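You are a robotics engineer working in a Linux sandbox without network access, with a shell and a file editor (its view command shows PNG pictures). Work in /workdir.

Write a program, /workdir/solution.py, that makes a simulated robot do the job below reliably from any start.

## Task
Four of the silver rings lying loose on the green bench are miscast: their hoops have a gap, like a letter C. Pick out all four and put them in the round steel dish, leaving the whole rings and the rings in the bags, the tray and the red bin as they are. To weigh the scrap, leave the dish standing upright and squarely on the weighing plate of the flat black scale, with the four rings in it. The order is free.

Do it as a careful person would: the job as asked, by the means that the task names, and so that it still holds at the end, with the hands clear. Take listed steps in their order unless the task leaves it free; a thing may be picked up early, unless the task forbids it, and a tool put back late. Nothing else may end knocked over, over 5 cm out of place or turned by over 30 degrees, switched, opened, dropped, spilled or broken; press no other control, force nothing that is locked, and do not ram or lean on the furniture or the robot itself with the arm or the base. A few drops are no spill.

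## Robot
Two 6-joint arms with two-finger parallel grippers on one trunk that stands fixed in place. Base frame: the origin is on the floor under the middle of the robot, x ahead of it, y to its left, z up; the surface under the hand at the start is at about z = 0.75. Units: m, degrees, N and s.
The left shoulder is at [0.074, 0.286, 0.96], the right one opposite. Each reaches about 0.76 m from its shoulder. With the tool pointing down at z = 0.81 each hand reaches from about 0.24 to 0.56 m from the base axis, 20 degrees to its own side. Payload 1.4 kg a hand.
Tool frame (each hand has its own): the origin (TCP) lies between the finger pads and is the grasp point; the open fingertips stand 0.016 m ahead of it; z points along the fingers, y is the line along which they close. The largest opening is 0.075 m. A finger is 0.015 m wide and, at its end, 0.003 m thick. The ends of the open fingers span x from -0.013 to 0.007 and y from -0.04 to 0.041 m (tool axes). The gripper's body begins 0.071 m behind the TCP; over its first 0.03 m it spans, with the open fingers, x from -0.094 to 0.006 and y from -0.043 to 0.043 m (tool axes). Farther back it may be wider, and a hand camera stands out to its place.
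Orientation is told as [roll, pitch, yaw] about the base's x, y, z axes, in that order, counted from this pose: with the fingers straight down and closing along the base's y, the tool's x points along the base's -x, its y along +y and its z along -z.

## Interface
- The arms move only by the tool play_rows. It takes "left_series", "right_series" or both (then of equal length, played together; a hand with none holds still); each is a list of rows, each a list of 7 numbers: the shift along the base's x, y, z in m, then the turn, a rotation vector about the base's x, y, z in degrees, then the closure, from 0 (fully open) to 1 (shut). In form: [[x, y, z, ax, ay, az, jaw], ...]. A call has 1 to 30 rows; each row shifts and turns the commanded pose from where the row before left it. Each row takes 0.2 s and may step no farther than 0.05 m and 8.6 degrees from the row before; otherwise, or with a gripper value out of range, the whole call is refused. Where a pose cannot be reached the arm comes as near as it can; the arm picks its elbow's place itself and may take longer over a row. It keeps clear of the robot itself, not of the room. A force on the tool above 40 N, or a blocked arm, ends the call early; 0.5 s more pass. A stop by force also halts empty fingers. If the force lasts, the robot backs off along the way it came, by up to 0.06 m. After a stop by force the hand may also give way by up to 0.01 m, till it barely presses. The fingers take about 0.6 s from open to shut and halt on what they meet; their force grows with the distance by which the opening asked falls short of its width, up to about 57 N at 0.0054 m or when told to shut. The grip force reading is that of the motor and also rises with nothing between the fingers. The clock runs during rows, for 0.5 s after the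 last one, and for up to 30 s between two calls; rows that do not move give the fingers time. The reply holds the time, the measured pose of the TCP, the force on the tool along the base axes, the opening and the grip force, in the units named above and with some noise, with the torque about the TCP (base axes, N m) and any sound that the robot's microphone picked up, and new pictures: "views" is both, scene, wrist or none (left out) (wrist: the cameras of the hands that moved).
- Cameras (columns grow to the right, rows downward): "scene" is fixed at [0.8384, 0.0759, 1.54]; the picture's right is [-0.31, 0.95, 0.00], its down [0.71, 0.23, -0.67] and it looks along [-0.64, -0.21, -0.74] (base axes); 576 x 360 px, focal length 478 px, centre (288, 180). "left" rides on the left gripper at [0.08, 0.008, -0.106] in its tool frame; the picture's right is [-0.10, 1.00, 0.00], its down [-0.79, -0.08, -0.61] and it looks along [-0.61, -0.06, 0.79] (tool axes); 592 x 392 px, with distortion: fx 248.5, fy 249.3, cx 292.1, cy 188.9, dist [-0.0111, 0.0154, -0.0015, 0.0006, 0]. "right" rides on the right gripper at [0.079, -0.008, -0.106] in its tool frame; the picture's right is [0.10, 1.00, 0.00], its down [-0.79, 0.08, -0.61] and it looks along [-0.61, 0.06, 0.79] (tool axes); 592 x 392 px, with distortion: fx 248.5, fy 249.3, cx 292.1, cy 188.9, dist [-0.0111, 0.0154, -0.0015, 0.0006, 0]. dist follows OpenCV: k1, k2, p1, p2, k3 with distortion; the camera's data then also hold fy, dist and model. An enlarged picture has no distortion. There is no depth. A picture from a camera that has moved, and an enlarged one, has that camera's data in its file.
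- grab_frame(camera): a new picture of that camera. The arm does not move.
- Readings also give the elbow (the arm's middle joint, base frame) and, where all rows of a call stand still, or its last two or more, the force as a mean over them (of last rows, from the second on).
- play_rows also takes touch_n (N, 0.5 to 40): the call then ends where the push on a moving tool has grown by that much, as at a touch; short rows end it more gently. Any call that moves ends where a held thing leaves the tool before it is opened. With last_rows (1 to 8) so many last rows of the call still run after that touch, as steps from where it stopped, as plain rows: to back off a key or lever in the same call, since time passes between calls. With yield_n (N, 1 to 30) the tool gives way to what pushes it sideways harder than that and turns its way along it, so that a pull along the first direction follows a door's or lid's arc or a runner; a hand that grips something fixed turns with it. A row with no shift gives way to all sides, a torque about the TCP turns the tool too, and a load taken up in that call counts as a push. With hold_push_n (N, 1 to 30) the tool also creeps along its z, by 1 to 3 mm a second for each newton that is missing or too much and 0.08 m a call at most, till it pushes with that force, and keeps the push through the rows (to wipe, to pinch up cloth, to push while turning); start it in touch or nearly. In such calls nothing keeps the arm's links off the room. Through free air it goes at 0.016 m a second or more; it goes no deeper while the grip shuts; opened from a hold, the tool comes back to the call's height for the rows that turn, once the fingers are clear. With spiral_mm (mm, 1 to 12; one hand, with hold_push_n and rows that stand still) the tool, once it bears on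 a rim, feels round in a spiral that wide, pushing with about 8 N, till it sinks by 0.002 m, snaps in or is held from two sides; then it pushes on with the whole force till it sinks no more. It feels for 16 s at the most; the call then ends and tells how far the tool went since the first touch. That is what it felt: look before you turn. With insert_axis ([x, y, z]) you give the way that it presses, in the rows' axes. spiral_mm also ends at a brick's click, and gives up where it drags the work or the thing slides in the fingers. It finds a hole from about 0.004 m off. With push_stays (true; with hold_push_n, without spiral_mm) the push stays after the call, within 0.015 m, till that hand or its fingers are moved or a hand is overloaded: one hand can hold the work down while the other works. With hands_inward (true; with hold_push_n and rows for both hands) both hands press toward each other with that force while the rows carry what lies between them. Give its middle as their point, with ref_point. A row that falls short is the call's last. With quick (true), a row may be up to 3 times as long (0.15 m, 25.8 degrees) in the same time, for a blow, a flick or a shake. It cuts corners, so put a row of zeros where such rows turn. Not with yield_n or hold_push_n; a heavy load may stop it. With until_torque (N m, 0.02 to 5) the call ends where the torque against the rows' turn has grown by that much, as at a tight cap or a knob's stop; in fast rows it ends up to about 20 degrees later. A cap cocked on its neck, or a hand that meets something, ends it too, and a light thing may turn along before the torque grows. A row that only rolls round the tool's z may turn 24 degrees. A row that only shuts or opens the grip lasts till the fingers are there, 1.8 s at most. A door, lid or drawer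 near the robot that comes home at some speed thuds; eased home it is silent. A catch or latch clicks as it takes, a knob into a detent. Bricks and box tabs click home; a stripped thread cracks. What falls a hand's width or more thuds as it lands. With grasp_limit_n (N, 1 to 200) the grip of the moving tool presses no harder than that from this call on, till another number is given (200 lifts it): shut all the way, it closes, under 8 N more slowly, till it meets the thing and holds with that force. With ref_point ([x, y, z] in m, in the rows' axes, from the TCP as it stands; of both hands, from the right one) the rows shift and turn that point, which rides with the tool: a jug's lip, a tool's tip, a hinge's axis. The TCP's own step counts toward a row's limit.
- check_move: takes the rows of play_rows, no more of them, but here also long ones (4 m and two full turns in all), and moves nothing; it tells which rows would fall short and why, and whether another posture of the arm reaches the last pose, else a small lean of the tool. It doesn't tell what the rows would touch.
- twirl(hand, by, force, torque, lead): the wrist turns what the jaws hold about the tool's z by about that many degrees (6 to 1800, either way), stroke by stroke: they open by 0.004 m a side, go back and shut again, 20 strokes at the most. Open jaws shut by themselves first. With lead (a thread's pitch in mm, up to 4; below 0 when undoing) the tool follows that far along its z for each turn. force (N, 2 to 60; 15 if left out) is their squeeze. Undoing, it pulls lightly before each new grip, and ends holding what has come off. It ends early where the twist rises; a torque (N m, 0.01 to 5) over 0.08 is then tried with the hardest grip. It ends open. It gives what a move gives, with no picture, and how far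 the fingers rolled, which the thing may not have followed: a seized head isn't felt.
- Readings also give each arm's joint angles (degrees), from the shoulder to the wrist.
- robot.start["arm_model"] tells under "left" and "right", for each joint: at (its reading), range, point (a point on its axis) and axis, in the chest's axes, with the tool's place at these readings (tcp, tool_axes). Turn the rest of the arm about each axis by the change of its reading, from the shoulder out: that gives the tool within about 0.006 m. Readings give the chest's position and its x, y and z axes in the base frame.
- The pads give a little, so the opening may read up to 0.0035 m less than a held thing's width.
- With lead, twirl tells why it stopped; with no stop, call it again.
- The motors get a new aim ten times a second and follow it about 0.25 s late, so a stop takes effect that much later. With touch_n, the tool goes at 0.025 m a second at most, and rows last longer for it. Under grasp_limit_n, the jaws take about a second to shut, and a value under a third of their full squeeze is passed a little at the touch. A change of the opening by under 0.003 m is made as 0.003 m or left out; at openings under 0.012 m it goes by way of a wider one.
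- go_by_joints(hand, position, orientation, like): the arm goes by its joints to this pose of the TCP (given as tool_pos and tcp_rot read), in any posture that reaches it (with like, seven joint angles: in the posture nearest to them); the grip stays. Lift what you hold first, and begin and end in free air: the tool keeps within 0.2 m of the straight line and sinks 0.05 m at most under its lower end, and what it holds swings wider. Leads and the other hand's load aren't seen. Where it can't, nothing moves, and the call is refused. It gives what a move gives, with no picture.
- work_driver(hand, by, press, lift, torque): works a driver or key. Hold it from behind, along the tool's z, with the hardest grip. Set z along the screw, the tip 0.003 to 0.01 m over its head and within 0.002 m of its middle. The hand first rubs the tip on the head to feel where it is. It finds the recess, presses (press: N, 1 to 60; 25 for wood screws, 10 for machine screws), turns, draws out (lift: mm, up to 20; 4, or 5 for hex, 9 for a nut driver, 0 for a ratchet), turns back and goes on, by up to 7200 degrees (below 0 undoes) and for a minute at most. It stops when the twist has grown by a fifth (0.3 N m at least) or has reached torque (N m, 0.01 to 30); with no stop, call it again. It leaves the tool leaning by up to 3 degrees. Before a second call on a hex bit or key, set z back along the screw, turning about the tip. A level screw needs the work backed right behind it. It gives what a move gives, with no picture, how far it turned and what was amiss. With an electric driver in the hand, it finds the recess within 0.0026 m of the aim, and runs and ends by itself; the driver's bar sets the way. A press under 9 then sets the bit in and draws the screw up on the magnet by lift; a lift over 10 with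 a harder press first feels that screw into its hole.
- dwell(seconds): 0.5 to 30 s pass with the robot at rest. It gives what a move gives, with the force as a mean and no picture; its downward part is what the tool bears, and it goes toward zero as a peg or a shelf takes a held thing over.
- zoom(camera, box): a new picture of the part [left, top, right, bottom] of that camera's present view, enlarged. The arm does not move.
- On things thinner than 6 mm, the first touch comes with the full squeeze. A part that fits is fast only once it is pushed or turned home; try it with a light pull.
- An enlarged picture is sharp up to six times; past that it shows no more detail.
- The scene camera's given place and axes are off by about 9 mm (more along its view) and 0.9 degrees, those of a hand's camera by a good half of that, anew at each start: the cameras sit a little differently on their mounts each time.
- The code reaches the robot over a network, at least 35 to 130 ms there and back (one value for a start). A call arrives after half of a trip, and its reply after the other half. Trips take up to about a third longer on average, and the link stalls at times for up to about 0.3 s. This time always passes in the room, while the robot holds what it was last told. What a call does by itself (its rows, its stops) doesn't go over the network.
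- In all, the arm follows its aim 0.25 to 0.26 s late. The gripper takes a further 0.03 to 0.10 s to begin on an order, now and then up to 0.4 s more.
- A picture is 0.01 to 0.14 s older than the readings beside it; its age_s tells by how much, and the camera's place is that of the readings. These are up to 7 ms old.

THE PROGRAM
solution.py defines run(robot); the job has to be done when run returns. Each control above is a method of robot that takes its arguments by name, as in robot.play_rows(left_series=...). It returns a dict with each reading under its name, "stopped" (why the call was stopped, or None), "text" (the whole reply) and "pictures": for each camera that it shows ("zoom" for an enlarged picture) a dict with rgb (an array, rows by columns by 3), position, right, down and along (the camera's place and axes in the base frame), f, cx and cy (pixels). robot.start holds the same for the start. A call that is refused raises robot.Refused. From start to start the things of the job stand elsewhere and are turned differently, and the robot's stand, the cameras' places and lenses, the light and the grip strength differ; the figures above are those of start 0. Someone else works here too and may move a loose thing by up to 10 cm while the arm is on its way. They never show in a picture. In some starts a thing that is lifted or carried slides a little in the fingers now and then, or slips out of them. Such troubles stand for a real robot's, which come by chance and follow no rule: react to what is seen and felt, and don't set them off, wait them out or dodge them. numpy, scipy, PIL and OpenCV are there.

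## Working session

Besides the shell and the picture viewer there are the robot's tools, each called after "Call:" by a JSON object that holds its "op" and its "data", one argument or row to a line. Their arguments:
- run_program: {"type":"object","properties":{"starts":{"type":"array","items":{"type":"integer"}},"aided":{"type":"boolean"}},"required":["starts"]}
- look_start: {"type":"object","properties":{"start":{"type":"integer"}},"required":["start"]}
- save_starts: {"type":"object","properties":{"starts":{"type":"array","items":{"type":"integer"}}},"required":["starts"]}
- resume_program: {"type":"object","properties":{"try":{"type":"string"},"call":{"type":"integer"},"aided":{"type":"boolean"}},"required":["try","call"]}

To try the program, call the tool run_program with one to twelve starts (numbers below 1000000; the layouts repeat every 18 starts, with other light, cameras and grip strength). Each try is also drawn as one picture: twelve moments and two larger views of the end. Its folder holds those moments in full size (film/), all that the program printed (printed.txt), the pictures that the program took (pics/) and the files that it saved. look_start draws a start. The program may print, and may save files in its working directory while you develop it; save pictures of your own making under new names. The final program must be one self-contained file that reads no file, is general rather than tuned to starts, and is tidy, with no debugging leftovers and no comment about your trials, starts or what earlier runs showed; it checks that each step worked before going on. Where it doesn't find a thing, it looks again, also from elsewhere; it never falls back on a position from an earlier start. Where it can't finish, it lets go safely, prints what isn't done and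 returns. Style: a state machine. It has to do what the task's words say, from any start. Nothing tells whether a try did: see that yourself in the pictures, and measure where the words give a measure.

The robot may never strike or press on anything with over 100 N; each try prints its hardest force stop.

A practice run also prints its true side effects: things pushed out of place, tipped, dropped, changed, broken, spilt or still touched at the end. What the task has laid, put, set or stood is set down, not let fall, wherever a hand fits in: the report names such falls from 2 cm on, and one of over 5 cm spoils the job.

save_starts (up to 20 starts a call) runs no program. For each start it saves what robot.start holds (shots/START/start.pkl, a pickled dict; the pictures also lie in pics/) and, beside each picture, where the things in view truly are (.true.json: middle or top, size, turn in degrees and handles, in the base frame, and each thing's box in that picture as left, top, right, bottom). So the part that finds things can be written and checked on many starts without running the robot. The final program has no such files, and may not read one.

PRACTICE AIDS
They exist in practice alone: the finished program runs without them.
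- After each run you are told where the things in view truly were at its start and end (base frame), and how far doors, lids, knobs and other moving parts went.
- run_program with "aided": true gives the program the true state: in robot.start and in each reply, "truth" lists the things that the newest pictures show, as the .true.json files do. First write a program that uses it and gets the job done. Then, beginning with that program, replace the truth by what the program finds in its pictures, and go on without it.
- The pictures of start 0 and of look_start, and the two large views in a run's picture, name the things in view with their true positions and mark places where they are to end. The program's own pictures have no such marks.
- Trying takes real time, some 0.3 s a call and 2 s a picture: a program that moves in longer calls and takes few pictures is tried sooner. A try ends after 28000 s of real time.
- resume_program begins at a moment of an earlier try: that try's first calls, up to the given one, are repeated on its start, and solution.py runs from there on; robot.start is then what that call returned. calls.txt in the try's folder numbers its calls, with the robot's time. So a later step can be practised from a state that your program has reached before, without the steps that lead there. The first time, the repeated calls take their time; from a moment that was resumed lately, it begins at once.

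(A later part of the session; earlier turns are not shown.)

View /workdir/w/a.png

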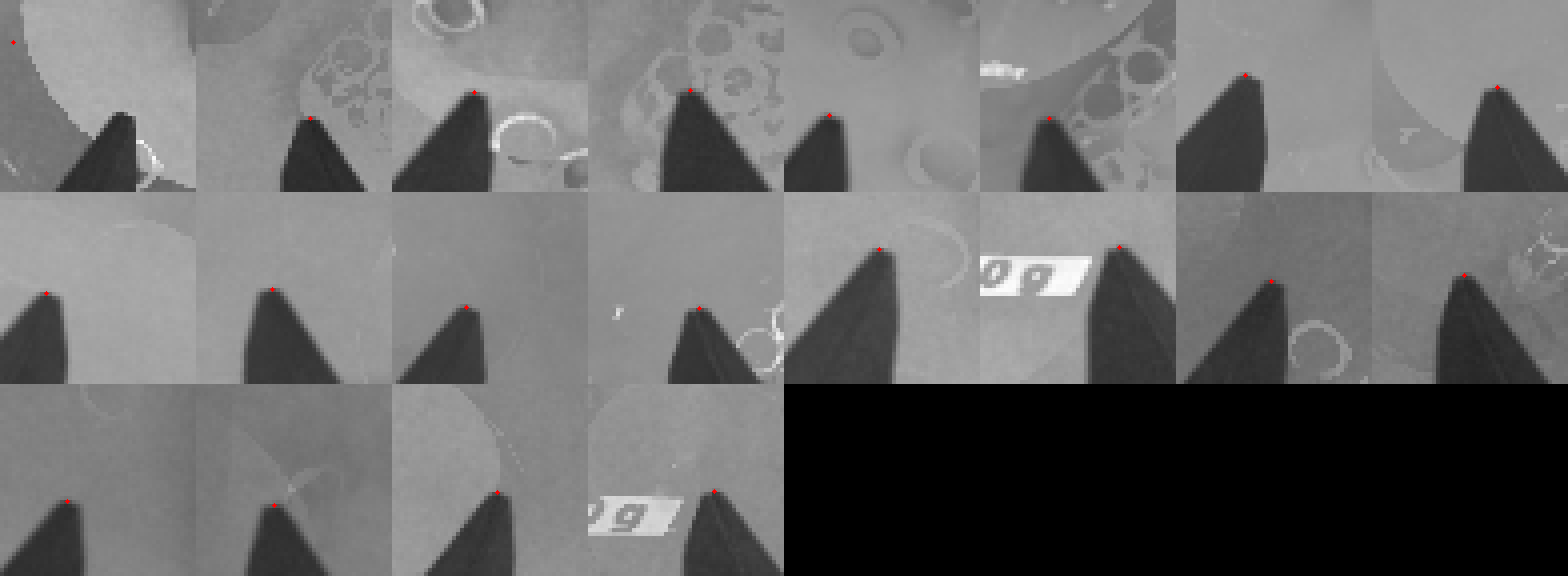

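```bash
cd /workdir/w; ls; cat build.sh; wc -l p*.py x_debug.py; cat p1_core.py
```

```text
a.png
b.png
build.sh
cal.py
cal2.py
cal3.pkl
cal3.py
geom.py
kin.py
lay.py
lib.py
lv.py
mont.py
p1_core.py
p2_vision.py
p3_hand.py
p4_cal.py
p5_job.py
pnp0.py
scene0.png
scene1.png
scene2.png
show_rings.py
slab.py
slab2.py
t1.py
t10.py
t11.py
t12.py
t13.py
t14.py
t15.py
t16.py
t17.py
t18.py
t19.py
t2.py
t20.py
t21.py
t22.py
t23.py
t24.py
t3.py
t4.py
t5.py
t6.py
t7.py
t8.py
t9.py
tex.py
tex_1.pkl
tex_11.pkl
tips.py
tr.py
truths.txt
vis.py
x_collect.py
x_debug.py
x_hand.py
x_shape.py
cd /workdir/w; cat p1_core.py p3_hand.py p4_cal.py p2_vision.py p5_job.py > lib.py; cat lib.py ${1:-x_debug.py} > ../solution.py; python3 -c "import ast;ast.parse(open('/workdir/solution.py').read())"
  212 p1_core.py
  229 p2_vision.py
  166 p3_hand.py
  102 p4_cal.py
  419 p5_job.py
   28 pnp0.py
   48 x_debug.py
 1204 total
import cv2
import numpy as np
from scipy.optimize import least_squares, minimize
from scipy.spatial.transform import Rotation

BENCH_Z = 0.75
DOWN = np.diag([-1.0, 1.0, -1.0])       # tool axes with the fingers straight down
TIP = 0.016                             # fingertips ahead of the TCP
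FULL_OPENING = 0.075
TRUNK_FRONT, TRUNK_Z = 0.162, (0.785, 0.855)
WORK_AREA = np.array([[0.15, -0.42], [0.72, 0.34]])
HOVER = 0.028                           # fingertips above the bench for the last look at a ring
CARRY_HEIGHT = 0.049                    # a carried ring just clears the dish's rim
RIM_OPENING = 0.03
BARRED = 1000                           # the cost of a pose that may not be used


# ---------------------------------------------------------------- geometry

def frame(rotation, position):
    pose = np.eye(4)
    pose[:3, :3], pose[:3, 3] = rotation, position
    return pose


def turn(degrees):
    return Rotation.from_rotvec(degrees, degrees=True).as_matrix()


def nudge(error):
    """The small motion given by a shift (m) and a turn (degrees)."""
    return frame(turn(error[3:]), error[:3])


def heading(degrees):
    return np.array([np.cos(np.radians(degrees)), np.sin(np.radians(degrees))])


def bearing(vector):
    return np.degrees(np.arctan2(vector[1], vector[0]))


def wrap(degrees, period=360):
    return (degrees + period / 2) % period - period / 2


def distance(a, b):
    return np.linalg.norm(np.subtract(a, b), axis=-1)


def attitude(yaw, lean=0.0, toward=0.0):
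    """Tool axes: fingers down, turned by yaw, their tips swung by lean toward a bearing."""
    return turn([*(lean * heading(toward - 90)), 0]) @ turn([0, 0, yaw]) @ DOWN


def shifted(pose, shift):
    return frame(pose[:3, :3], pose[:3, 3] + shift)


def carry_points(pose, points):
    return points @ pose[:3, :3].T + pose[:3, 3]


def meet_level(camera, rays, z):
    """Where rays, given in a camera's frame, meet the level z."""
    d = rays @ camera[:3, :3].T
    return camera[:2, 3] + d[:, :2] * ((z - camera[2, 3]) / np.minimum(d[:, 2], -1e-3))[:, None]


def level_grid(low, high, step, z):
    x, y = np.arange(low[0], high[0], step), np.arange(low[1], high[1], step)
    return np.stack(np.broadcast_arrays(x[:, None], y[None], z), -1)


def level(xy, z):
    """Points of the level z with these x and y."""
    xy = np.asarray(xy, float)
    return np.concatenate([xy, np.broadcast_to(z, xy.shape[:-1])[..., None]], -1)


def blur(image, sigma):
    return cv2.GaussianBlur(image, (0, 0), sigma)


def disc(size):
    return cv2.getStructuringElement(cv2.MORPH_ELLIPSE, (int(size) | 1,) * 2)


# ---------------------------------------------------------------- pictures

class View:
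    """A picture with its camera: `read` is the pose as given, `pose` the corrected one."""

    def __init__(self, picture):
        self.rgb = picture["rgb"].astype(np.float32)
        axes = np.stack([picture["right"], picture["down"], picture["along"]], 1)
        self.read = frame(Rotation.from_matrix(axes).as_matrix(), picture["position"])
        self.pose = self.read
        self.focal = np.array([picture["f"], picture.get("fy", picture["f"])], float)
        self.centre = np.array([picture["cx"], picture["cy"]]) - 0.5
        self.dist = np.array(picture.get("dist", np.zeros(5)), float)
        self.size = np.array(self.rgb.shape[1::-1])
        # The bench has little red in it; steel, silver and black things are near 1.
        smooth = blur(self.rgb, 0.6) + 4
        self.grey = smooth[..., 0] / smooth[..., 1:].max(-1)
        self.light = self.rgb.mean(-1)
        green = self.grey < max(0.64, np.percentile(self.grey, 1))
        self.bench_grey, self.bench_light = float(np.median(self.grey[green])), float(np.median(self.light[green]))
        self.metal = np.clip((self.grey - self.bench_grey) / 0.4, 0, 1)
        self.clear = np.ones_like(self.light)

    def lit(self, size):
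        """1 but for dark patches wider than `size` pixels, such as the scale's top or the trunk."""
        light = cv2.morphologyEx(blur(self.light, 0.6), cv2.MORPH_CLOSE, disc(size))
        return np.clip((light / self.bench_light - 0.45) / 0.2, 0, 1)

    def hide(self, points):
        """Marks the part of the picture that a body with these corners covers."""
        hull = cv2.convexHull(np.round(self.project(points)).astype(np.int32))
        cv2.fillConvexPoly(self.clear, hull, 0)
        cv2.polylines(self.clear, [hull], True, 0, 14)

    def project(self, points):
        d = (np.asarray(points, float) - self.pose[:3, 3]) @ self.pose[:3, :3]
        x, y = (d[..., k] / np.maximum(d[..., 2], 1e-3) for k in (0, 1))
        k1, k2, p1, p2, k3 = self.dist
        r = np.minimum(x * x + y * y, 4)
        radial = 1 + r * (k1 + r * (k2 + r * k3))
        bent = np.stack([x * radial + 2 * p1 * x * y + p2 * (r + 2 * x * x),
                         y * radial + 2 * p2 * x * y + p1 * (r + 2 * y * y)], -1)
        return bent * self.focal + self.centre

    def rays(self, points):
        """Rays toward points, in the camera's frame."""
        return (points - self.pose[:3, 3]) @ self.pose[:3, :3]

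    def sample(self, image, points, outside=0.0):
        """The values of an image at a grid of points."""
        pixels = np.clip(self.project(points), -9, 9999).astype(np.float32)
        return cv2.remap(image, pixels, None, cv2.INTER_LINEAR,
                         borderMode=cv2.BORDER_CONSTANT, borderValue=(outside,) * 3)

    def shows(self, points):
        return self.sample(self.clear, points) > 0.99

    def steepness(self, points):
        """Cosine of the angle between the line of sight and the vertical."""
        d = self.pose[:3, 3] - points
        return d[..., 2] / np.linalg.norm(d, axis=-1)


# ---------------------------------------------------------------- arms

class Kinematics:
    """An arm's joints. `error` holds what its readings miss: six joint offsets,
    a small motion of the camera on its mount and one of the arm's foot."""

    SPREAD = np.repeat([2.0, 0.003, 0.5, 0.003, 0.8], [6, 3, 3, 3, 3])
    LEAST_ELBOW = 36.0

    def __init__(self, model, chest):
        self.used = [j for j, axis in enumerate(model["axis"]) if any(axis)]
        pick = {key: np.array(model[key], float)[self.used] for key in ("at", "range", "point", "axis")}
        self.zero = pick["at"]
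        self.axes = pick["axis"] / np.linalg.norm(pick["axis"], axis=1, keepdims=True)
        self.points = carry_points(chest, pick["point"])
        self.low, self.high = (pick["range"] + [3, -3]).T
        self.low[2] = self.LEAST_ELBOW
        axes = Rotation.from_matrix(np.transpose(model["tool_axes"])).as_matrix()
        self.home = chest @ frame(axes, model["tcp"])
        self.shoulder = self.points[0, :2]
        self.error = np.zeros(len(self.SPREAD))

    def chain(self, joints):
        """Tool poses, joint axes and joint points for rows of joint angles."""
        pose = np.tile(np.eye(4), (len(joints), 1, 1))
        axes, points = [], []
        for j, (axis, point) in enumerate(zip(self.axes, self.points)):
            axes.append(pose[:, :3, :3] @ axis)
            points.append(pose[:, :3, :3] @ point + pose[:, :3, 3])
            link = np.tile(np.eye(4), (len(joints), 1, 1))
            link[:, :3, :3] = turn(np.outer(joints[:, j] - self.zero[j], axis))
            link[:, :3, 3] = point - link[:, :3, :3] @ point
            pose = pose @ link
        return pose @ self.home, np.stack(axes, 1), np.stack(points, 1)

    def read_poses(self, joints):
        return self.chain(np.atleast_2d(joints))[0]

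    def foot(self, error):
        place = frame(np.eye(3), self.points[0])
        return place @ nudge(error[12:]) @ np.linalg.inv(place)

    def corrections(self, joints, error=None):
        """The motions that take poses as read at these joint angles to the true ones."""
        error = self.error if error is None else error
        joints = np.atleast_2d(joints)
        return self.foot(error) @ self.read_poses(joints + error[:6]) @ np.linalg.inv(self.read_poses(joints))

    def solve(self, poses):
        """Joint readings that bring the tool truly to these poses, and by how much each falls short."""
        goals = np.linalg.inv(self.foot(self.error)) @ np.reshape(poses, (-1, 4, 4))
        joints = np.tile([0.0, 30, 90, 55, 90, 0], (len(goals), 1))
        joints[:, 0] = bearing((goals[:, :2, 3] - self.shoulder).T) * np.sign(self.axes[0, 2])
        for _ in range(25):
            pose, axes, points = self.chain(joints + self.error[:6])
            twist = Rotation.from_matrix(goals[:, :3, :3] @ pose[:, :3, :3].transpose(0, 2, 1)).as_rotvec()
            miss = np.concatenate([goals[:, :3, 3] - pose[:, :3, 3], 0.2 * twist], 1)
            rates = np.concatenate([np.cross(axes, pose[:, None, :3, 3] - points), 0.2 * axes], 2)
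            step = np.linalg.solve(rates @ rates.transpose(0, 2, 1) + 1e-4 * np.eye(6), rates @ miss[..., None])
            joints = np.clip(joints + np.clip(np.degrees(step[..., 0]), -25, 25), self.low, self.high)
        return joints, np.linalg.norm(miss, axis=1)
```

```bash
cd /workdir/w; cat p3_hand.py p4_cal.py
```

```text
class Trouble(Exception):
    """A step did not go as it should."""


class OutOfReach(Trouble):
    """The arm has no free pose for a step."""


def gripper_points(opening):
    """Points on the fingers, the gripper's body and its camera, in the tool frame."""
    points = []
    for height in np.r_[0:0.05:0.005, 0.058, 0.066, 0.075, 0.087]:
        back = np.interp(height, [0, 0.058, 0.075], [-0.0055, -0.056, -0.094])
        thickness = np.interp(height, [0, 0.027, 0.07], [0.003, 0.0085, 0.03])
        for x in np.linspace(back, 0.0065, min(int(height / 0.008) + 2, 7)):
            points += [[x, side * (opening / 2 + y), TIP - height] for side in (-1, 1) for y in (0, thickness)]
    return np.array(points + [[x, y, -0.092] for x in (0.065, 0.095) for y in (-0.02, 0.02)])


def backed(pose, z):
    """The pose drawn back along the fingers till the TCP is at least this high."""
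    return shifted(pose, pose[:3, 2] * max(z - pose[2, 3], 0) / pose[2, 2])


class Hand(Kinematics):
    """Moves an arm. Poses are true ones; `command` holds the joint readings last asked for,
    and `trim` how far that had to be beyond the goal for what the model of the joints misses."""

    CRUISE_Z = 0.845
    FRICTION = np.array([0.15, 0.6, 0.3, 0.25, 0.12, 0.3])      # degrees by which each joint trails
    STIFFNESS = np.radians([80, 80, 80, 10, 10, 10])            # N m a degree
    APEXES = np.array([[0.006, side * (FULL_OPENING / 2 + 0.001), TIP] for side in (-1, 1)])

    def __init__(self, robot, name):
        start = robot.start
        super().__init__(start["arm_model"][name], frame(np.transpose(start["chest axes"]), start["chest position"]))
        self.robot, self.name = robot, name
        self.note(start)
        self.command, self.trim, self.closure = self.joints, np.zeros(6), 0.0
        self.load, self.load_point = 0.0, np.zeros(3)
        self.mount = np.linalg.inv(self.read) @ View(start["pictures"][name]).read
        self.apex_rays = None

    def note(self, reply):
        self.joints = np.array(reply[self.name + "_joint angles"])[self.used]
        self.width = reply[self.name + "_width"]
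        axes = Rotation.from_euler("xyz", reply[self.name + "_tcp_rot"], degrees=True).as_matrix() @ DOWN
        self.read = frame(axes, reply[self.name + "_tool_pos"])

    @property
    def pose(self):
        return self.corrections(self.joints)[0] @ self.read

    def place(self, view, joints):
        view.pose = self.corrections(joints)[0] @ view.read @ nudge(self.error[6:12])
        return view

    def picture(self):
        view = View(self.robot.grab_frame(camera=self.name)["pictures"][self.name])
        view.hide(carry_points(self.read, gripper_points(self.width)[:-4]))
        return self.place(view, self.joints)

    def close_up(self, view, point, half):
        """An enlarged picture of what lies within `half` of a point of the present view."""
        middle = view.project(point)
        span = max(half * view.focal[0] / view.rays(point)[2], 33) * np.array([1.5, 1])
        corner = np.clip(middle - span, 0, view.size - 2 * span)
        box = [int(v) for v in (*corner, *(corner + 2 * span))]
        return self.place(View(self.robot.zoom(camera=self.name, box=box)["pictures"]["zoom"]), self.joints)

    def apexes_seen(self, error):
        points = carry_points(np.linalg.inv(self.mount @ nudge(error[6:12])), self.APEXES)
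        return points[:, :2] / points[:, 2:]

    def tip_misses(self, error):
        return [] if self.apex_rays is None else (self.apexes_seen(error) - self.apex_rays).ravel() / 0.0005

    def measure_tips(self, views):
        """Finds the open fingertips, which are dark in every view, to learn how the camera sits."""
        green = np.sort([view.rgb[..., 1] for view in views], axis=0)[-2]
        focal, centre = views[0].focal, views[0].centre
        rays = []
        for u, v in np.round(self.apexes_seen(np.zeros(12)) * focal + centre).astype(int):
            window = green[v - 22:v + 26, u - 24:u + 25]
            dark, bright = np.percentile(window, [2, 60])
            cover = np.clip((bright - window) / (bright - dark) * 2 - 0.5, 0, 1)
            _, labels = cv2.connectedComponents((cover > 0.25).astype(np.uint8))
            cover *= labels == labels[-1, window[-1].argmin()]
            widths = cover.sum(1)
            top = np.argmax(widths > 1.5)
            row = top - (widths[top] - 1.5) / (widths[top] - widths[top - 1])
            column = np.average(np.arange(cover.shape[1]), weights=cover[top:top + 2].sum(0))
            rays.append((np.array([u - 24 + column, v - 22 + row]) - centre) / focal)
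        self.apex_rays = np.array(rays)

    def send(self, rows, **options):
        for first in range(0, len(rows), 30):
            series = [[*map(float, row), self.closure] for row in rows[first:first + 30]]
            reply = self.robot.play_rows(**{self.name + "_series": series}, **options)
            self.note(reply)
            if reply["stopped"]:
                self.command, self.trim = self.joints, np.zeros(6)
                raise Trouble(f"the arm stopped: {reply['stopped']}")

    def play(self, commands, pace, rest):
        """Goes through joint commands, easing in and out, the height changing evenly."""
        rows = []
        for command in commands:
            command = np.clip(command, self.low - 2, self.high + 2)
            begin, end = self.read_poses([self.command, command])
            length = max(distance(begin[:3, 3], end[:3, 3]), abs(command - self.command).max() / 150)
            share = (1 - np.cos(np.linspace(0, np.pi, int(1.6 * length / pace) + 2))) / 2
            poses = self.read_poses(self.command + np.outer(share, command - self.command))
            poses[:, 2, 3] = begin[2, 3] + share * (end[2, 3] - begin[2, 3])
            for a, b in zip(poses, poses[1:]):
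                twist = Rotation.from_matrix(b[:3, :3] @ a[:3, :3].T).as_rotvec(degrees=True)
                parts = int(max(np.linalg.norm(twist) / 8.4, distance(a[:3, 3], b[:3, 3]) / 0.048)) + 1
                rows += [np.r_[b[:3, 3] - a[:3, 3], twist] / parts] * parts
            self.command = command
        self.send(rows + [np.zeros(6)] * rest)

    def aim(self, joints, step):
        """The command that brings the arm to these joints when it comes by this step."""
        pose, axes, points = (part[0] for part in self.chain(joints[None]))
        torques = np.sum(axes * np.cross(carry_points(pose, self.load_point) - points, [0, 0, -self.load]), 1)
        return joints + self.trim + self.FRICTION * np.clip(step / 0.1, -1, 1) - torques / self.STIFFNESS

    def move(self, *goals, pace=0.04, rest=1):
        """Goes through poses; before each leg the joints take up their friction and the load."""
        joints, short = self.solve(goals)
        if short.max() > 0.02:
            raise OutOfReach("a pose is out of reach")
        legs = zip([self.joints, *joints], joints)
        self.play([self.aim(end, b - a) for a, b in legs for end in (a, b)], pace, rest)

    def rise(self):
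        if self.pose[2, 3] < self.CRUISE_Z - 0.015:
            self.move(backed(self.pose, self.CRUISE_Z), pace=0.02)

    def travel(self, goal, opening=FULL_OPENING):
        """Takes the empty hand to a pose by way of a height that clears all on the bench."""
        self.rise()
        self.closure, self.trim = 1 - opening / FULL_OPENING, np.zeros(6)
        way = [backed(goal, self.CRUISE_Z), goal] if goal[2, 3] < self.CRUISE_Z - 0.01 else [goal]
        self.move(*way, rest=2)
        if abs(self.joints - self.command).max() > 2.5:
            self.command = self.joints
            self.move(goal, rest=2)

    def settle(self, goal, tolerance):
        """Corrects the tool's place till it is this near to the goal."""
        wanted = self.solve(goal)[0][0]
        for _ in range(5):
            if distance(self.pose[:3, 3], goal[:3, 3]) < tolerance:
                return
            step = wanted - self.joints
            self.trim = np.clip(self.trim + 0.8 * step, -4, 4)
            self.play([self.aim(wanted, step)], 0.01, 1)
        if distance(self.pose[:3, 3], goal[:3, 3]) > tolerance + 0.003:
            raise Trouble("the arm does not get to its place")

    def set_jaws(self, opening, **options):
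        self.closure = 1 - opening / FULL_OPENING
        self.send([np.zeros(6)] * 3, **options)


class Calibration:
    """Corrects the cameras and the arms by matching the bench's mottled pattern
    between the fixed camera and the hand cameras."""

    STEP = 0.0015
    HALF_PATCH = 16
    SCENE_SPREAD = np.repeat([0.006, 0.6], 3)

    def __init__(self, scene):
        self.scene = scene
        self.error = np.zeros(6)
        self.grid = level_grid((0.05, -0.6), (0.8, 0.55), self.STEP, BENCH_Z)
        self.records = {}
        self.map = self.pattern(scene)

    def pattern(self, view):
        """The bench's pattern seen from above, and where it is seen."""
        bare = (view.grey < view.bench_grey + 0.11) & (view.light > 25)
        bare = cv2.erode(bare.astype(np.float32), np.ones((7, 7)))
        seen = (view.sample(bare, self.grid) > 0.99) & (view.steepness(self.grid) > 0.4)
        seen = seen.astype(np.float32)
        tone = view.sample(np.log(view.grey), self.grid) * seen
        fine, coarse = (blur(tone, s) / (blur(seen, s) + 1e-4) for s in (1.2, 8))
        return (fine - coarse) * seen, seen

    def matches(self, view, reach):
        """Pairs of rays, from a hand camera and from the fixed one, to the same spots of the bench."""
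        (tone, seen), (known, mapped) = self.pattern(view), self.map
        half, wide = self.HALF_PATCH, self.HALF_PATCH + reach
        here, there = [], []
        for i in range(wide, tone.shape[0] - wide, half + 4):
            for j in range(wide, tone.shape[1] - wide, half + 4):
                patch = np.s_[i - half:i + half + 1, j - half:j + half + 1]
                if seen[patch].mean() < 0.8 or mapped[patch].mean() < 0.7:
                    continue
                fit = cv2.matchTemplate(known[i - wide:i + wide + 1, j - wide:j + wide + 1],
                                        tone[patch], cv2.TM_CCOEFF_NORMED)
                a, b = np.unravel_index(fit.argmax(), fit.shape)
                if fit[a, b] < 0.55 or min(a, b) == 0 or max(a, b) == 2 * reach:
                    continue
                fine = [(p[2] - p[0]) / (4 * p[1] - 2 * p[0] - 2 * p[2] + 1e-9)
                        for p in (fit[a - 1:a + 2, b], fit[a, b - 1:b + 2])]
                here.append(self.grid[i, j])
                there.append(self.grid[i, j] + self.STEP * np.array([a + fine[0] - reach, b + fine[1] - reach, 0]))
        return view.rays(np.reshape(here, (-1, 3))), self.scene.rays(np.reshape(there, (-1, 3)))

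    def locate(self, view, reaches):
        """Moves a hand view to where its picture fits the map; returns the matches that agree, or None."""
        first, motion = view.pose, np.zeros(6)
        spread = np.repeat([0.01, 3.0], 3) * reaches[0] / 30
        for reach in reaches:
            own, fixed = self.matches(view, reach)
            if len(own) < 12:
                view.pose = first
                return None
            spots = meet_level(self.scene.pose, fixed, BENCH_Z)

            def misses(x):
                return 1000 * (meet_level(first @ nudge(x * spread), own, BENCH_Z) - spots)

            for softness in (reach / 3, reach / 10):
                motion = least_squares(lambda x: np.r_[misses(x).ravel(), x], motion,
                                       loss="cauchy", f_scale=max(softness, 0.7)).x
            view.pose = first @ nudge(motion * spread)
        good = np.linalg.norm(misses(motion), axis=1) < 2
        if good.sum() < 12 or good.mean() < 0.6:
            view.pose = first
            return None
        return own[good], fixed[good]

    def add(self, arm, joints, view, pairs):
        some = np.linspace(0, len(pairs[0]) - 1, min(len(pairs[0]), 60)).astype(int)
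        self.records.setdefault(arm, []).append((joints, view.read, pairs[0][some], pairs[1][some]))

    def refit(self):
        """Fits the errors of the fixed camera and of the arms to all matches so far."""
        arms = list(self.records)
        spread = np.concatenate([self.SCENE_SPREAD] + [arm.SPREAD for arm in arms])

        def split(x):
            return (x * spread)[:6], (x * spread)[6:].reshape(len(arms), -1)

        def misses(x):
            scene_error, arm_errors = split(x)
            scene = self.scene.read @ nudge(scene_error)
            out = [x]
            for arm, error in zip(arms, arm_errors):
                records, mount = self.records[arm], nudge(error[6:12])
                out.append(arm.tip_misses(error))
                for fix, (_, read, own, fixed) in zip(arm.corrections([r[0] for r in records], error), records):
                    gap = meet_level(fix @ read @ mount, own, BENCH_Z) - meet_level(scene, fixed, BENCH_Z)
                    out.append(gap.ravel() / 0.002)
            return np.concatenate(out)

        start = np.concatenate([self.error] + [arm.error for arm in arms]) / spread
        self.error, arm_errors = split(least_squares(misses, start, loss="soft_l1", f_scale=2).x)
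        for arm, error in zip(arms, arm_errors):
            arm.error = error
        self.scene.pose = self.scene.read @ nudge(self.error)
        self.map = self.pattern(self.scene)
```

```bash
cd /workdir/w; cat p2_vision.py
```

```text
# ---------------------------------------------------------------- things

def ring_spots(view, base=BENCH_Z):
    """Where a view shows something of metal, of a ring's size, lying alone on the level `base`."""
    grid = level_grid(*WORK_AREA, 0.001, base + Ring.MIDDLE)
    pixels = view.focal[0] / (view.pose[2, 3] - base)
    metal = view.sample(view.metal * view.lit(0.006 * pixels + 2), grid, 1.0)
    broad = cv2.morphologyEx(metal, cv2.MORPH_OPEN, disc(15))
    unseen = ~view.shows(grid) | (view.steepness(grid) < 0.6)
    covered = cv2.dilate(((broad > 0.25) | unseen).astype(np.uint8), disc(5)) > 0
    bench_edge = cv2.morphologyEx(cv2.dilate(metal, np.ones((3, 5))), cv2.MORPH_OPEN, np.ones((1, 45)))
    fine = np.where(covered, 0, metal - np.maximum(broad, 1.3 * bench_edge))
    blobs = cv2.morphologyEx((fine > 0.22).astype(np.uint8), cv2.MORPH_CLOSE, disc(7))
    near_unseen = cv2.dilate(unseen.astype(np.uint8), disc(9)) > 0
    count, labels = cv2.connectedComponents(blobs)
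    spots = []
    for label in range(1, count):
        blob = labels == label
        middle, radius = cv2.minEnclosingCircle(np.argwhere(blob).astype(np.float32))
        if 5 < radius < 18 and fine[blob].max() > 0.4 and fine[blob].sum() > 12 and not near_unseen[blob].any():
            spots.append(grid[0, 0, :2] + 0.001 * np.array(middle))
    return spots


class Ring:
    """A ring lying flat, fitted by its upper edge. `yaw` points from its gap to its head."""

    MIDDLE, HEIGHT = 0.006, 0.014
    END = 136.5

    def __init__(self, view, near, base=BENCH_Z):
        middle = level(near, base + self.MIDDLE)
        self.view, self.base = view, base
        pixels = view.focal[0] / view.rays(middle)[2]
        lit = view.lit(0.005 * pixels)
        self.silver = blur((view.grey - view.bench_grey) * lit, 3e-4 * pixels)
        rough, self.ridge = (blur(view.metal * lit, s) - blur(view.metal * lit, 3.7 * s) for s in (7e-4 * pixels, 4e-4 * pixels))
        shifts = level_grid((-0.012, -0.012), (0.0125, 0.0125), 0.001, 0.0).reshape(-1, 3)
        moves = view.project(middle + shifts) - view.project(middle)
        hoop = np.linspace(-self.END, self.END, 28)
        guesses = []
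        for yaw in range(0, 360, 12):
            for radius in (0.008, 0.009, 0.0105):
                curves = view.project(self.edge([*near, yaw, radius], hoop)) + moves[:, None]
                scores = cv2.remap(rough, curves.astype(np.float32), None, cv2.INTER_LINEAR).mean(1)
                guesses.append((scores.max(), *(near + shifts[scores.argmax(), :2]), yaw, radius))
        self.fit, self.place = max((self.polish(guess[1:]) for guess in sorted(guesses)[-3:]), key=lambda r: r[0])
        self.xy, self.yaw, self.radius = self.place[:2], self.place[2], self.place[3]
        self.miscast = self.is_open() and self.fit > 0.2 and 0.007 < self.radius < 0.012

    def matches(self, other):
        return self.fit > 0.2 and distance(self.xy, other.xy) < 0.006 and abs(wrap(self.yaw - other.yaw)) < 15

    def edge(self, place, angles):
        x, y, yaw, radius = place
        cos, sin = heading(angles)
        half_width = 0.0018 + 0.0049 * ((1 + cos) / 2) ** 3.3
        axes = turn([0, 0, yaw]) @ turn([0, -13, 0])
        return np.stack([radius * cos, radius * sin, half_width], -1) @ axes.T + [x, y, self.base + 0.004]

    def polish(self, guess):
        hoop = np.linspace(-self.END, self.END, 50)
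        beyond = np.outer([-1, 1], self.END + np.arange(4, 21, 4)).ravel()
        weights = np.r_[np.full(len(hoop), 1 / len(hoop)), np.full(len(beyond), -0.3 / len(beyond))]
        unit = np.array([0.0007, 0.0007, 8, 0.0005])

        def misfit(x):
            return -self.view.sample(self.ridge, self.edge(guess + x * unit, np.r_[hoop, beyond])[None])[0] @ weights

        best = minimize(misfit, np.zeros(4), method="Nelder-Mead",
                        options={"initial_simplex": np.eye(5, 4), "xatol": 0.05})
        return -best.fun, guess + best.x * unit

    def is_open(self):
        """Whether silver is met all along the fitted hoop, and none on the way out through its gap."""
        hoop = self.view.sample(self.silver, self.edge(self.place, np.linspace(-125, 125, 40))[None])[0]
        outward = np.arange(0.6 * self.radius, self.radius + 0.005, 3e-4)
        fan = heading(self.yaw + 180 + np.arange(-24, 25, 3)).T[:, None] * outward[:, None]
        gap = self.view.sample(self.silver, level(self.xy + fan, self.base + 0.004), 1.0).max(1)
        self.dbg = np.array([np.median(hoop), np.percentile(hoop, 8) / np.median(hoop), np.median(gap) / np.median(hoop)])
        return np.percentile(hoop, 8) > 0.6 * np.median(hoop) and np.median(gap) < 0.8 * np.median(hoop)


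class Outline:
    """A thing that is found by the outline of its top. `place` holds the top's middle
    and a rotation vector; `support` is the share of the outline that the last views bore out."""

    def __init__(self):
        self.place = np.array([0, 0, BENCH_Z + self.HEIGHT, 0, 0, 0])
        self.support = 0.0
        self.points, self.normals = self.outline()

    @property
    def xy(self):
        return self.place[:2].copy()

    @property
    def pose(self):
        return nudge(self.place)

    def own(self, points):
        return carry_points(np.linalg.inv(self.pose), points)

    def find(self, views):
        """Searches the whole work area for edges that run along the outline."""
        step, half = 0.002, 0.12
        depth = self.outside(level_grid((-half, -half), (half + step / 2,) * 2, step, 0.0)[..., :2])
        stencil = np.stack(np.gradient(np.tanh(depth / 0.003)), -1)
        found = []
        for base in self.BASES:
            grid = level_grid(WORK_AREA[0] - 0.02, WORK_AREA[1] + 0.08, step, base + self.HEIGHT)
            slopes, weights = 0.0, 0.5
            for view in views:
                slope = -np.stack(np.gradient(blur(view.sample(self.tone(view), grid), 1.2)), -1)
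                weight = (view.shows(grid) * np.clip(10 * view.steepness(grid) - 5, 0, 1))[..., None]
                slopes = slopes + weight * slope / (np.linalg.norm(slope, axis=-1, keepdims=True) + 0.04)
                weights = weights + weight
            for yaw in self.YAWS:
                spin = cv2.getRotationMatrix2D((half / step,) * 2, yaw, 1)
                turned = cv2.warpAffine(stencil, spin, depth.shape) @ turn([0, 0, yaw])[:2, :2].T
                score = sum(cv2.filter2D((slopes / weights)[..., k], -1, turned[..., k]) for k in (0, 1))
                found.append((score.max(), *grid.reshape(-1, 3)[score.argmax()], 0, 0, yaw))
        self.place = np.array(max(found)[1:])
        return self.refine(views)

    def refine(self, views, free=None):
        """Draws the outline to the edges in the views, changing the entries `free` of its place."""
        free, self.support = free or self.FREE, 0.0
        unit = np.repeat([0.001, 1.0], 3)[free]
        for reach in (0.012, 0.006, 0.003, 0.002):
            eyes, edges, indices = map(np.concatenate, zip(*(self.edges(view, reach) for view in views)))
            if len(edges) < 10:
                return self
            before = self.place.copy()

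            def misses(change):
                self.place[free] = before[free] + change * unit
                eye, edge = self.own(eyes), self.own(edges)
                return 1000 * self.outside((eye - (edge - eye) * (eye[:, 2:] / (edge - eye)[:, 2:]))[:, :2])

            left = misses(least_squares(lambda change: np.r_[misses(change), 0.1 * change], np.zeros(len(free)),
                                        loss="cauchy", f_scale=max(200 * reach, 1)).x)
        self.support = len(set(indices[abs(left) < 1.5])) / len(self.points)
        return self

    def edges(self, view, reach):
        """Where the tone drops across the outline: the camera's place, the spots and their numbers."""
        across = np.arange(-reach - 0.001, reach + 0.0011, 0.00025)
        probes = carry_points(self.pose, level(self.points[:, None] + across[:, None] * self.normals[:, None], 0.0))
        profile = view.sample(self.tone(view), probes)
        drop = np.minimum(profile[:, :-8] - profile[:, 8:], 1)
        good = np.flatnonzero((drop.max(1) > 0.2) & (view.shows(probes) & (view.steepness(probes) > 0.5)).all(1))
        best = (drop[good] * (1 - 0.5 * (across[4:-4] / reach) ** 2)).argmax(1)
        near = abs(np.arange(drop.shape[1]) - best[:, None]) < 8
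        peak = np.maximum(drop[good] - 0.7 * drop[good, best, None], 0) * near + 1e-9
        spots = np.einsum("ij,ijk->ik", peak / peak.sum(1, keepdims=True), probes[good, 4:-4])
        return np.tile(view.pose[:3, 3], (len(good), 1)), spots, good


class Scale(Outline):
    """Its x axis points toward the end with the display."""

    HALF, CORNER, HEIGHT = np.array([0.1097, 0.0842]), 0.019, 0.018
    PAN, DISPLAY = np.array([-0.018, 0, 0]), np.array([0.086, 0, 0])
    FREE, BASES, YAWS = [0, 1, 5], [BENCH_Z], range(0, 180, 4)

    @property
    def pan(self):
        return carry_points(self.pose, self.PAN)

    def tone(self, view):
        return view.metal

    def outline(self):
        along = np.linspace(-1, 1, 25)[:, None]
        sides = np.array([[1, 0], [0, 1], [-1, 0], [0, -1]])
        points = np.concatenate([side * self.HALF + along * side[::-1] * (self.HALF - self.CORNER) for side in sides])
        return points, np.repeat(sides, len(along), 0)

    def outside(self, xy):
        return np.max(abs(xy) - self.HALF, -1)

    def find(self, views):
        def glow(side):
            patch = carry_points(self.pose, level_grid((-0.01, -0.02), (0.01, 0.02), 0.002, 0.0) + side * self.DISPLAY)
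            values = np.concatenate([view.sample(view.light, patch)[view.shows(patch)] for view in views])
            return np.median(values) if values.size else 100.0

        super().find(views)
        self.place[5] += 180 * (glow(-1) > glow(1))
        return self


class Dish(Outline):
    RIM, FLOOR, HEIGHT, DEPTH, FLARE, WEIGHT = 0.076, 0.064, 0.042, 0.028, 17.0, 3.1
    FREE, BASES, YAWS = [0, 1], [BENCH_Z, BENCH_Z + Scale.HEIGHT], [0]

    def tone(self, view):
        return view.metal + 0.6 * np.log(blur(view.rgb[..., 0], 0.6) + 8)

    def outline(self):
        normals = heading(np.arange(0, 360, 4)).T
        return self.RIM * normals, normals

    def outside(self, xy):
        return np.linalg.norm(xy, axis=-1) - self.RIM

    def contents(self, view):
        """Where on its floor a close view shows rings: hoops of fine edges on the smooth steel."""
        own = level_grid((-0.07, -0.07), (0.07, 0.07), 0.0005, Ring.MIDDLE - self.DEPTH)
        grid, eye = carry_points(self.pose, own), self.own(view.pose[:3, 3])
        tone = np.log(view.sample(view.light, grid) + 10)
        floor = cv2.erode(view.shows(grid).astype(np.uint8), disc(11)) > 0
        for z, radius in ((-self.DEPTH, self.FLOOR - 0.0035), (0.0, self.RIM - 0.005)):
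            floor &= np.linalg.norm((eye + (own - eye) * (z - eye[2]) / (own[0, 0, 2] - eye[2]))[..., :2], axis=-1) < radius
        edges = cv2.dilate(np.clip(abs(blur(tone, 0.8) - blur(tone, 1.8)) * floor / 0.02 - 1, 0, 1), disc(7))
        hoop, middle = (cv2.circle(np.zeros((45, 45), np.float32), (22, 22), radius, 1, width)
                        for radius, width in ((18, 3), (6, -1)))
        rings = []
        self.dbg = [edges.copy(), None, []]
        while True:
            score = cv2.filter2D(edges, -1, hoop / hoop.sum() - 0.2 * middle / middle.sum(), borderType=cv2.BORDER_CONSTANT)
            self.dbg[2].append(score.max())
            if score.max() < 0.55:
                return rings
            rings.append(own.reshape(-1, 3)[score.argmax(), :2])
            edges[distance(own[..., :2], rings[-1]) < 0.0145] = 0
```

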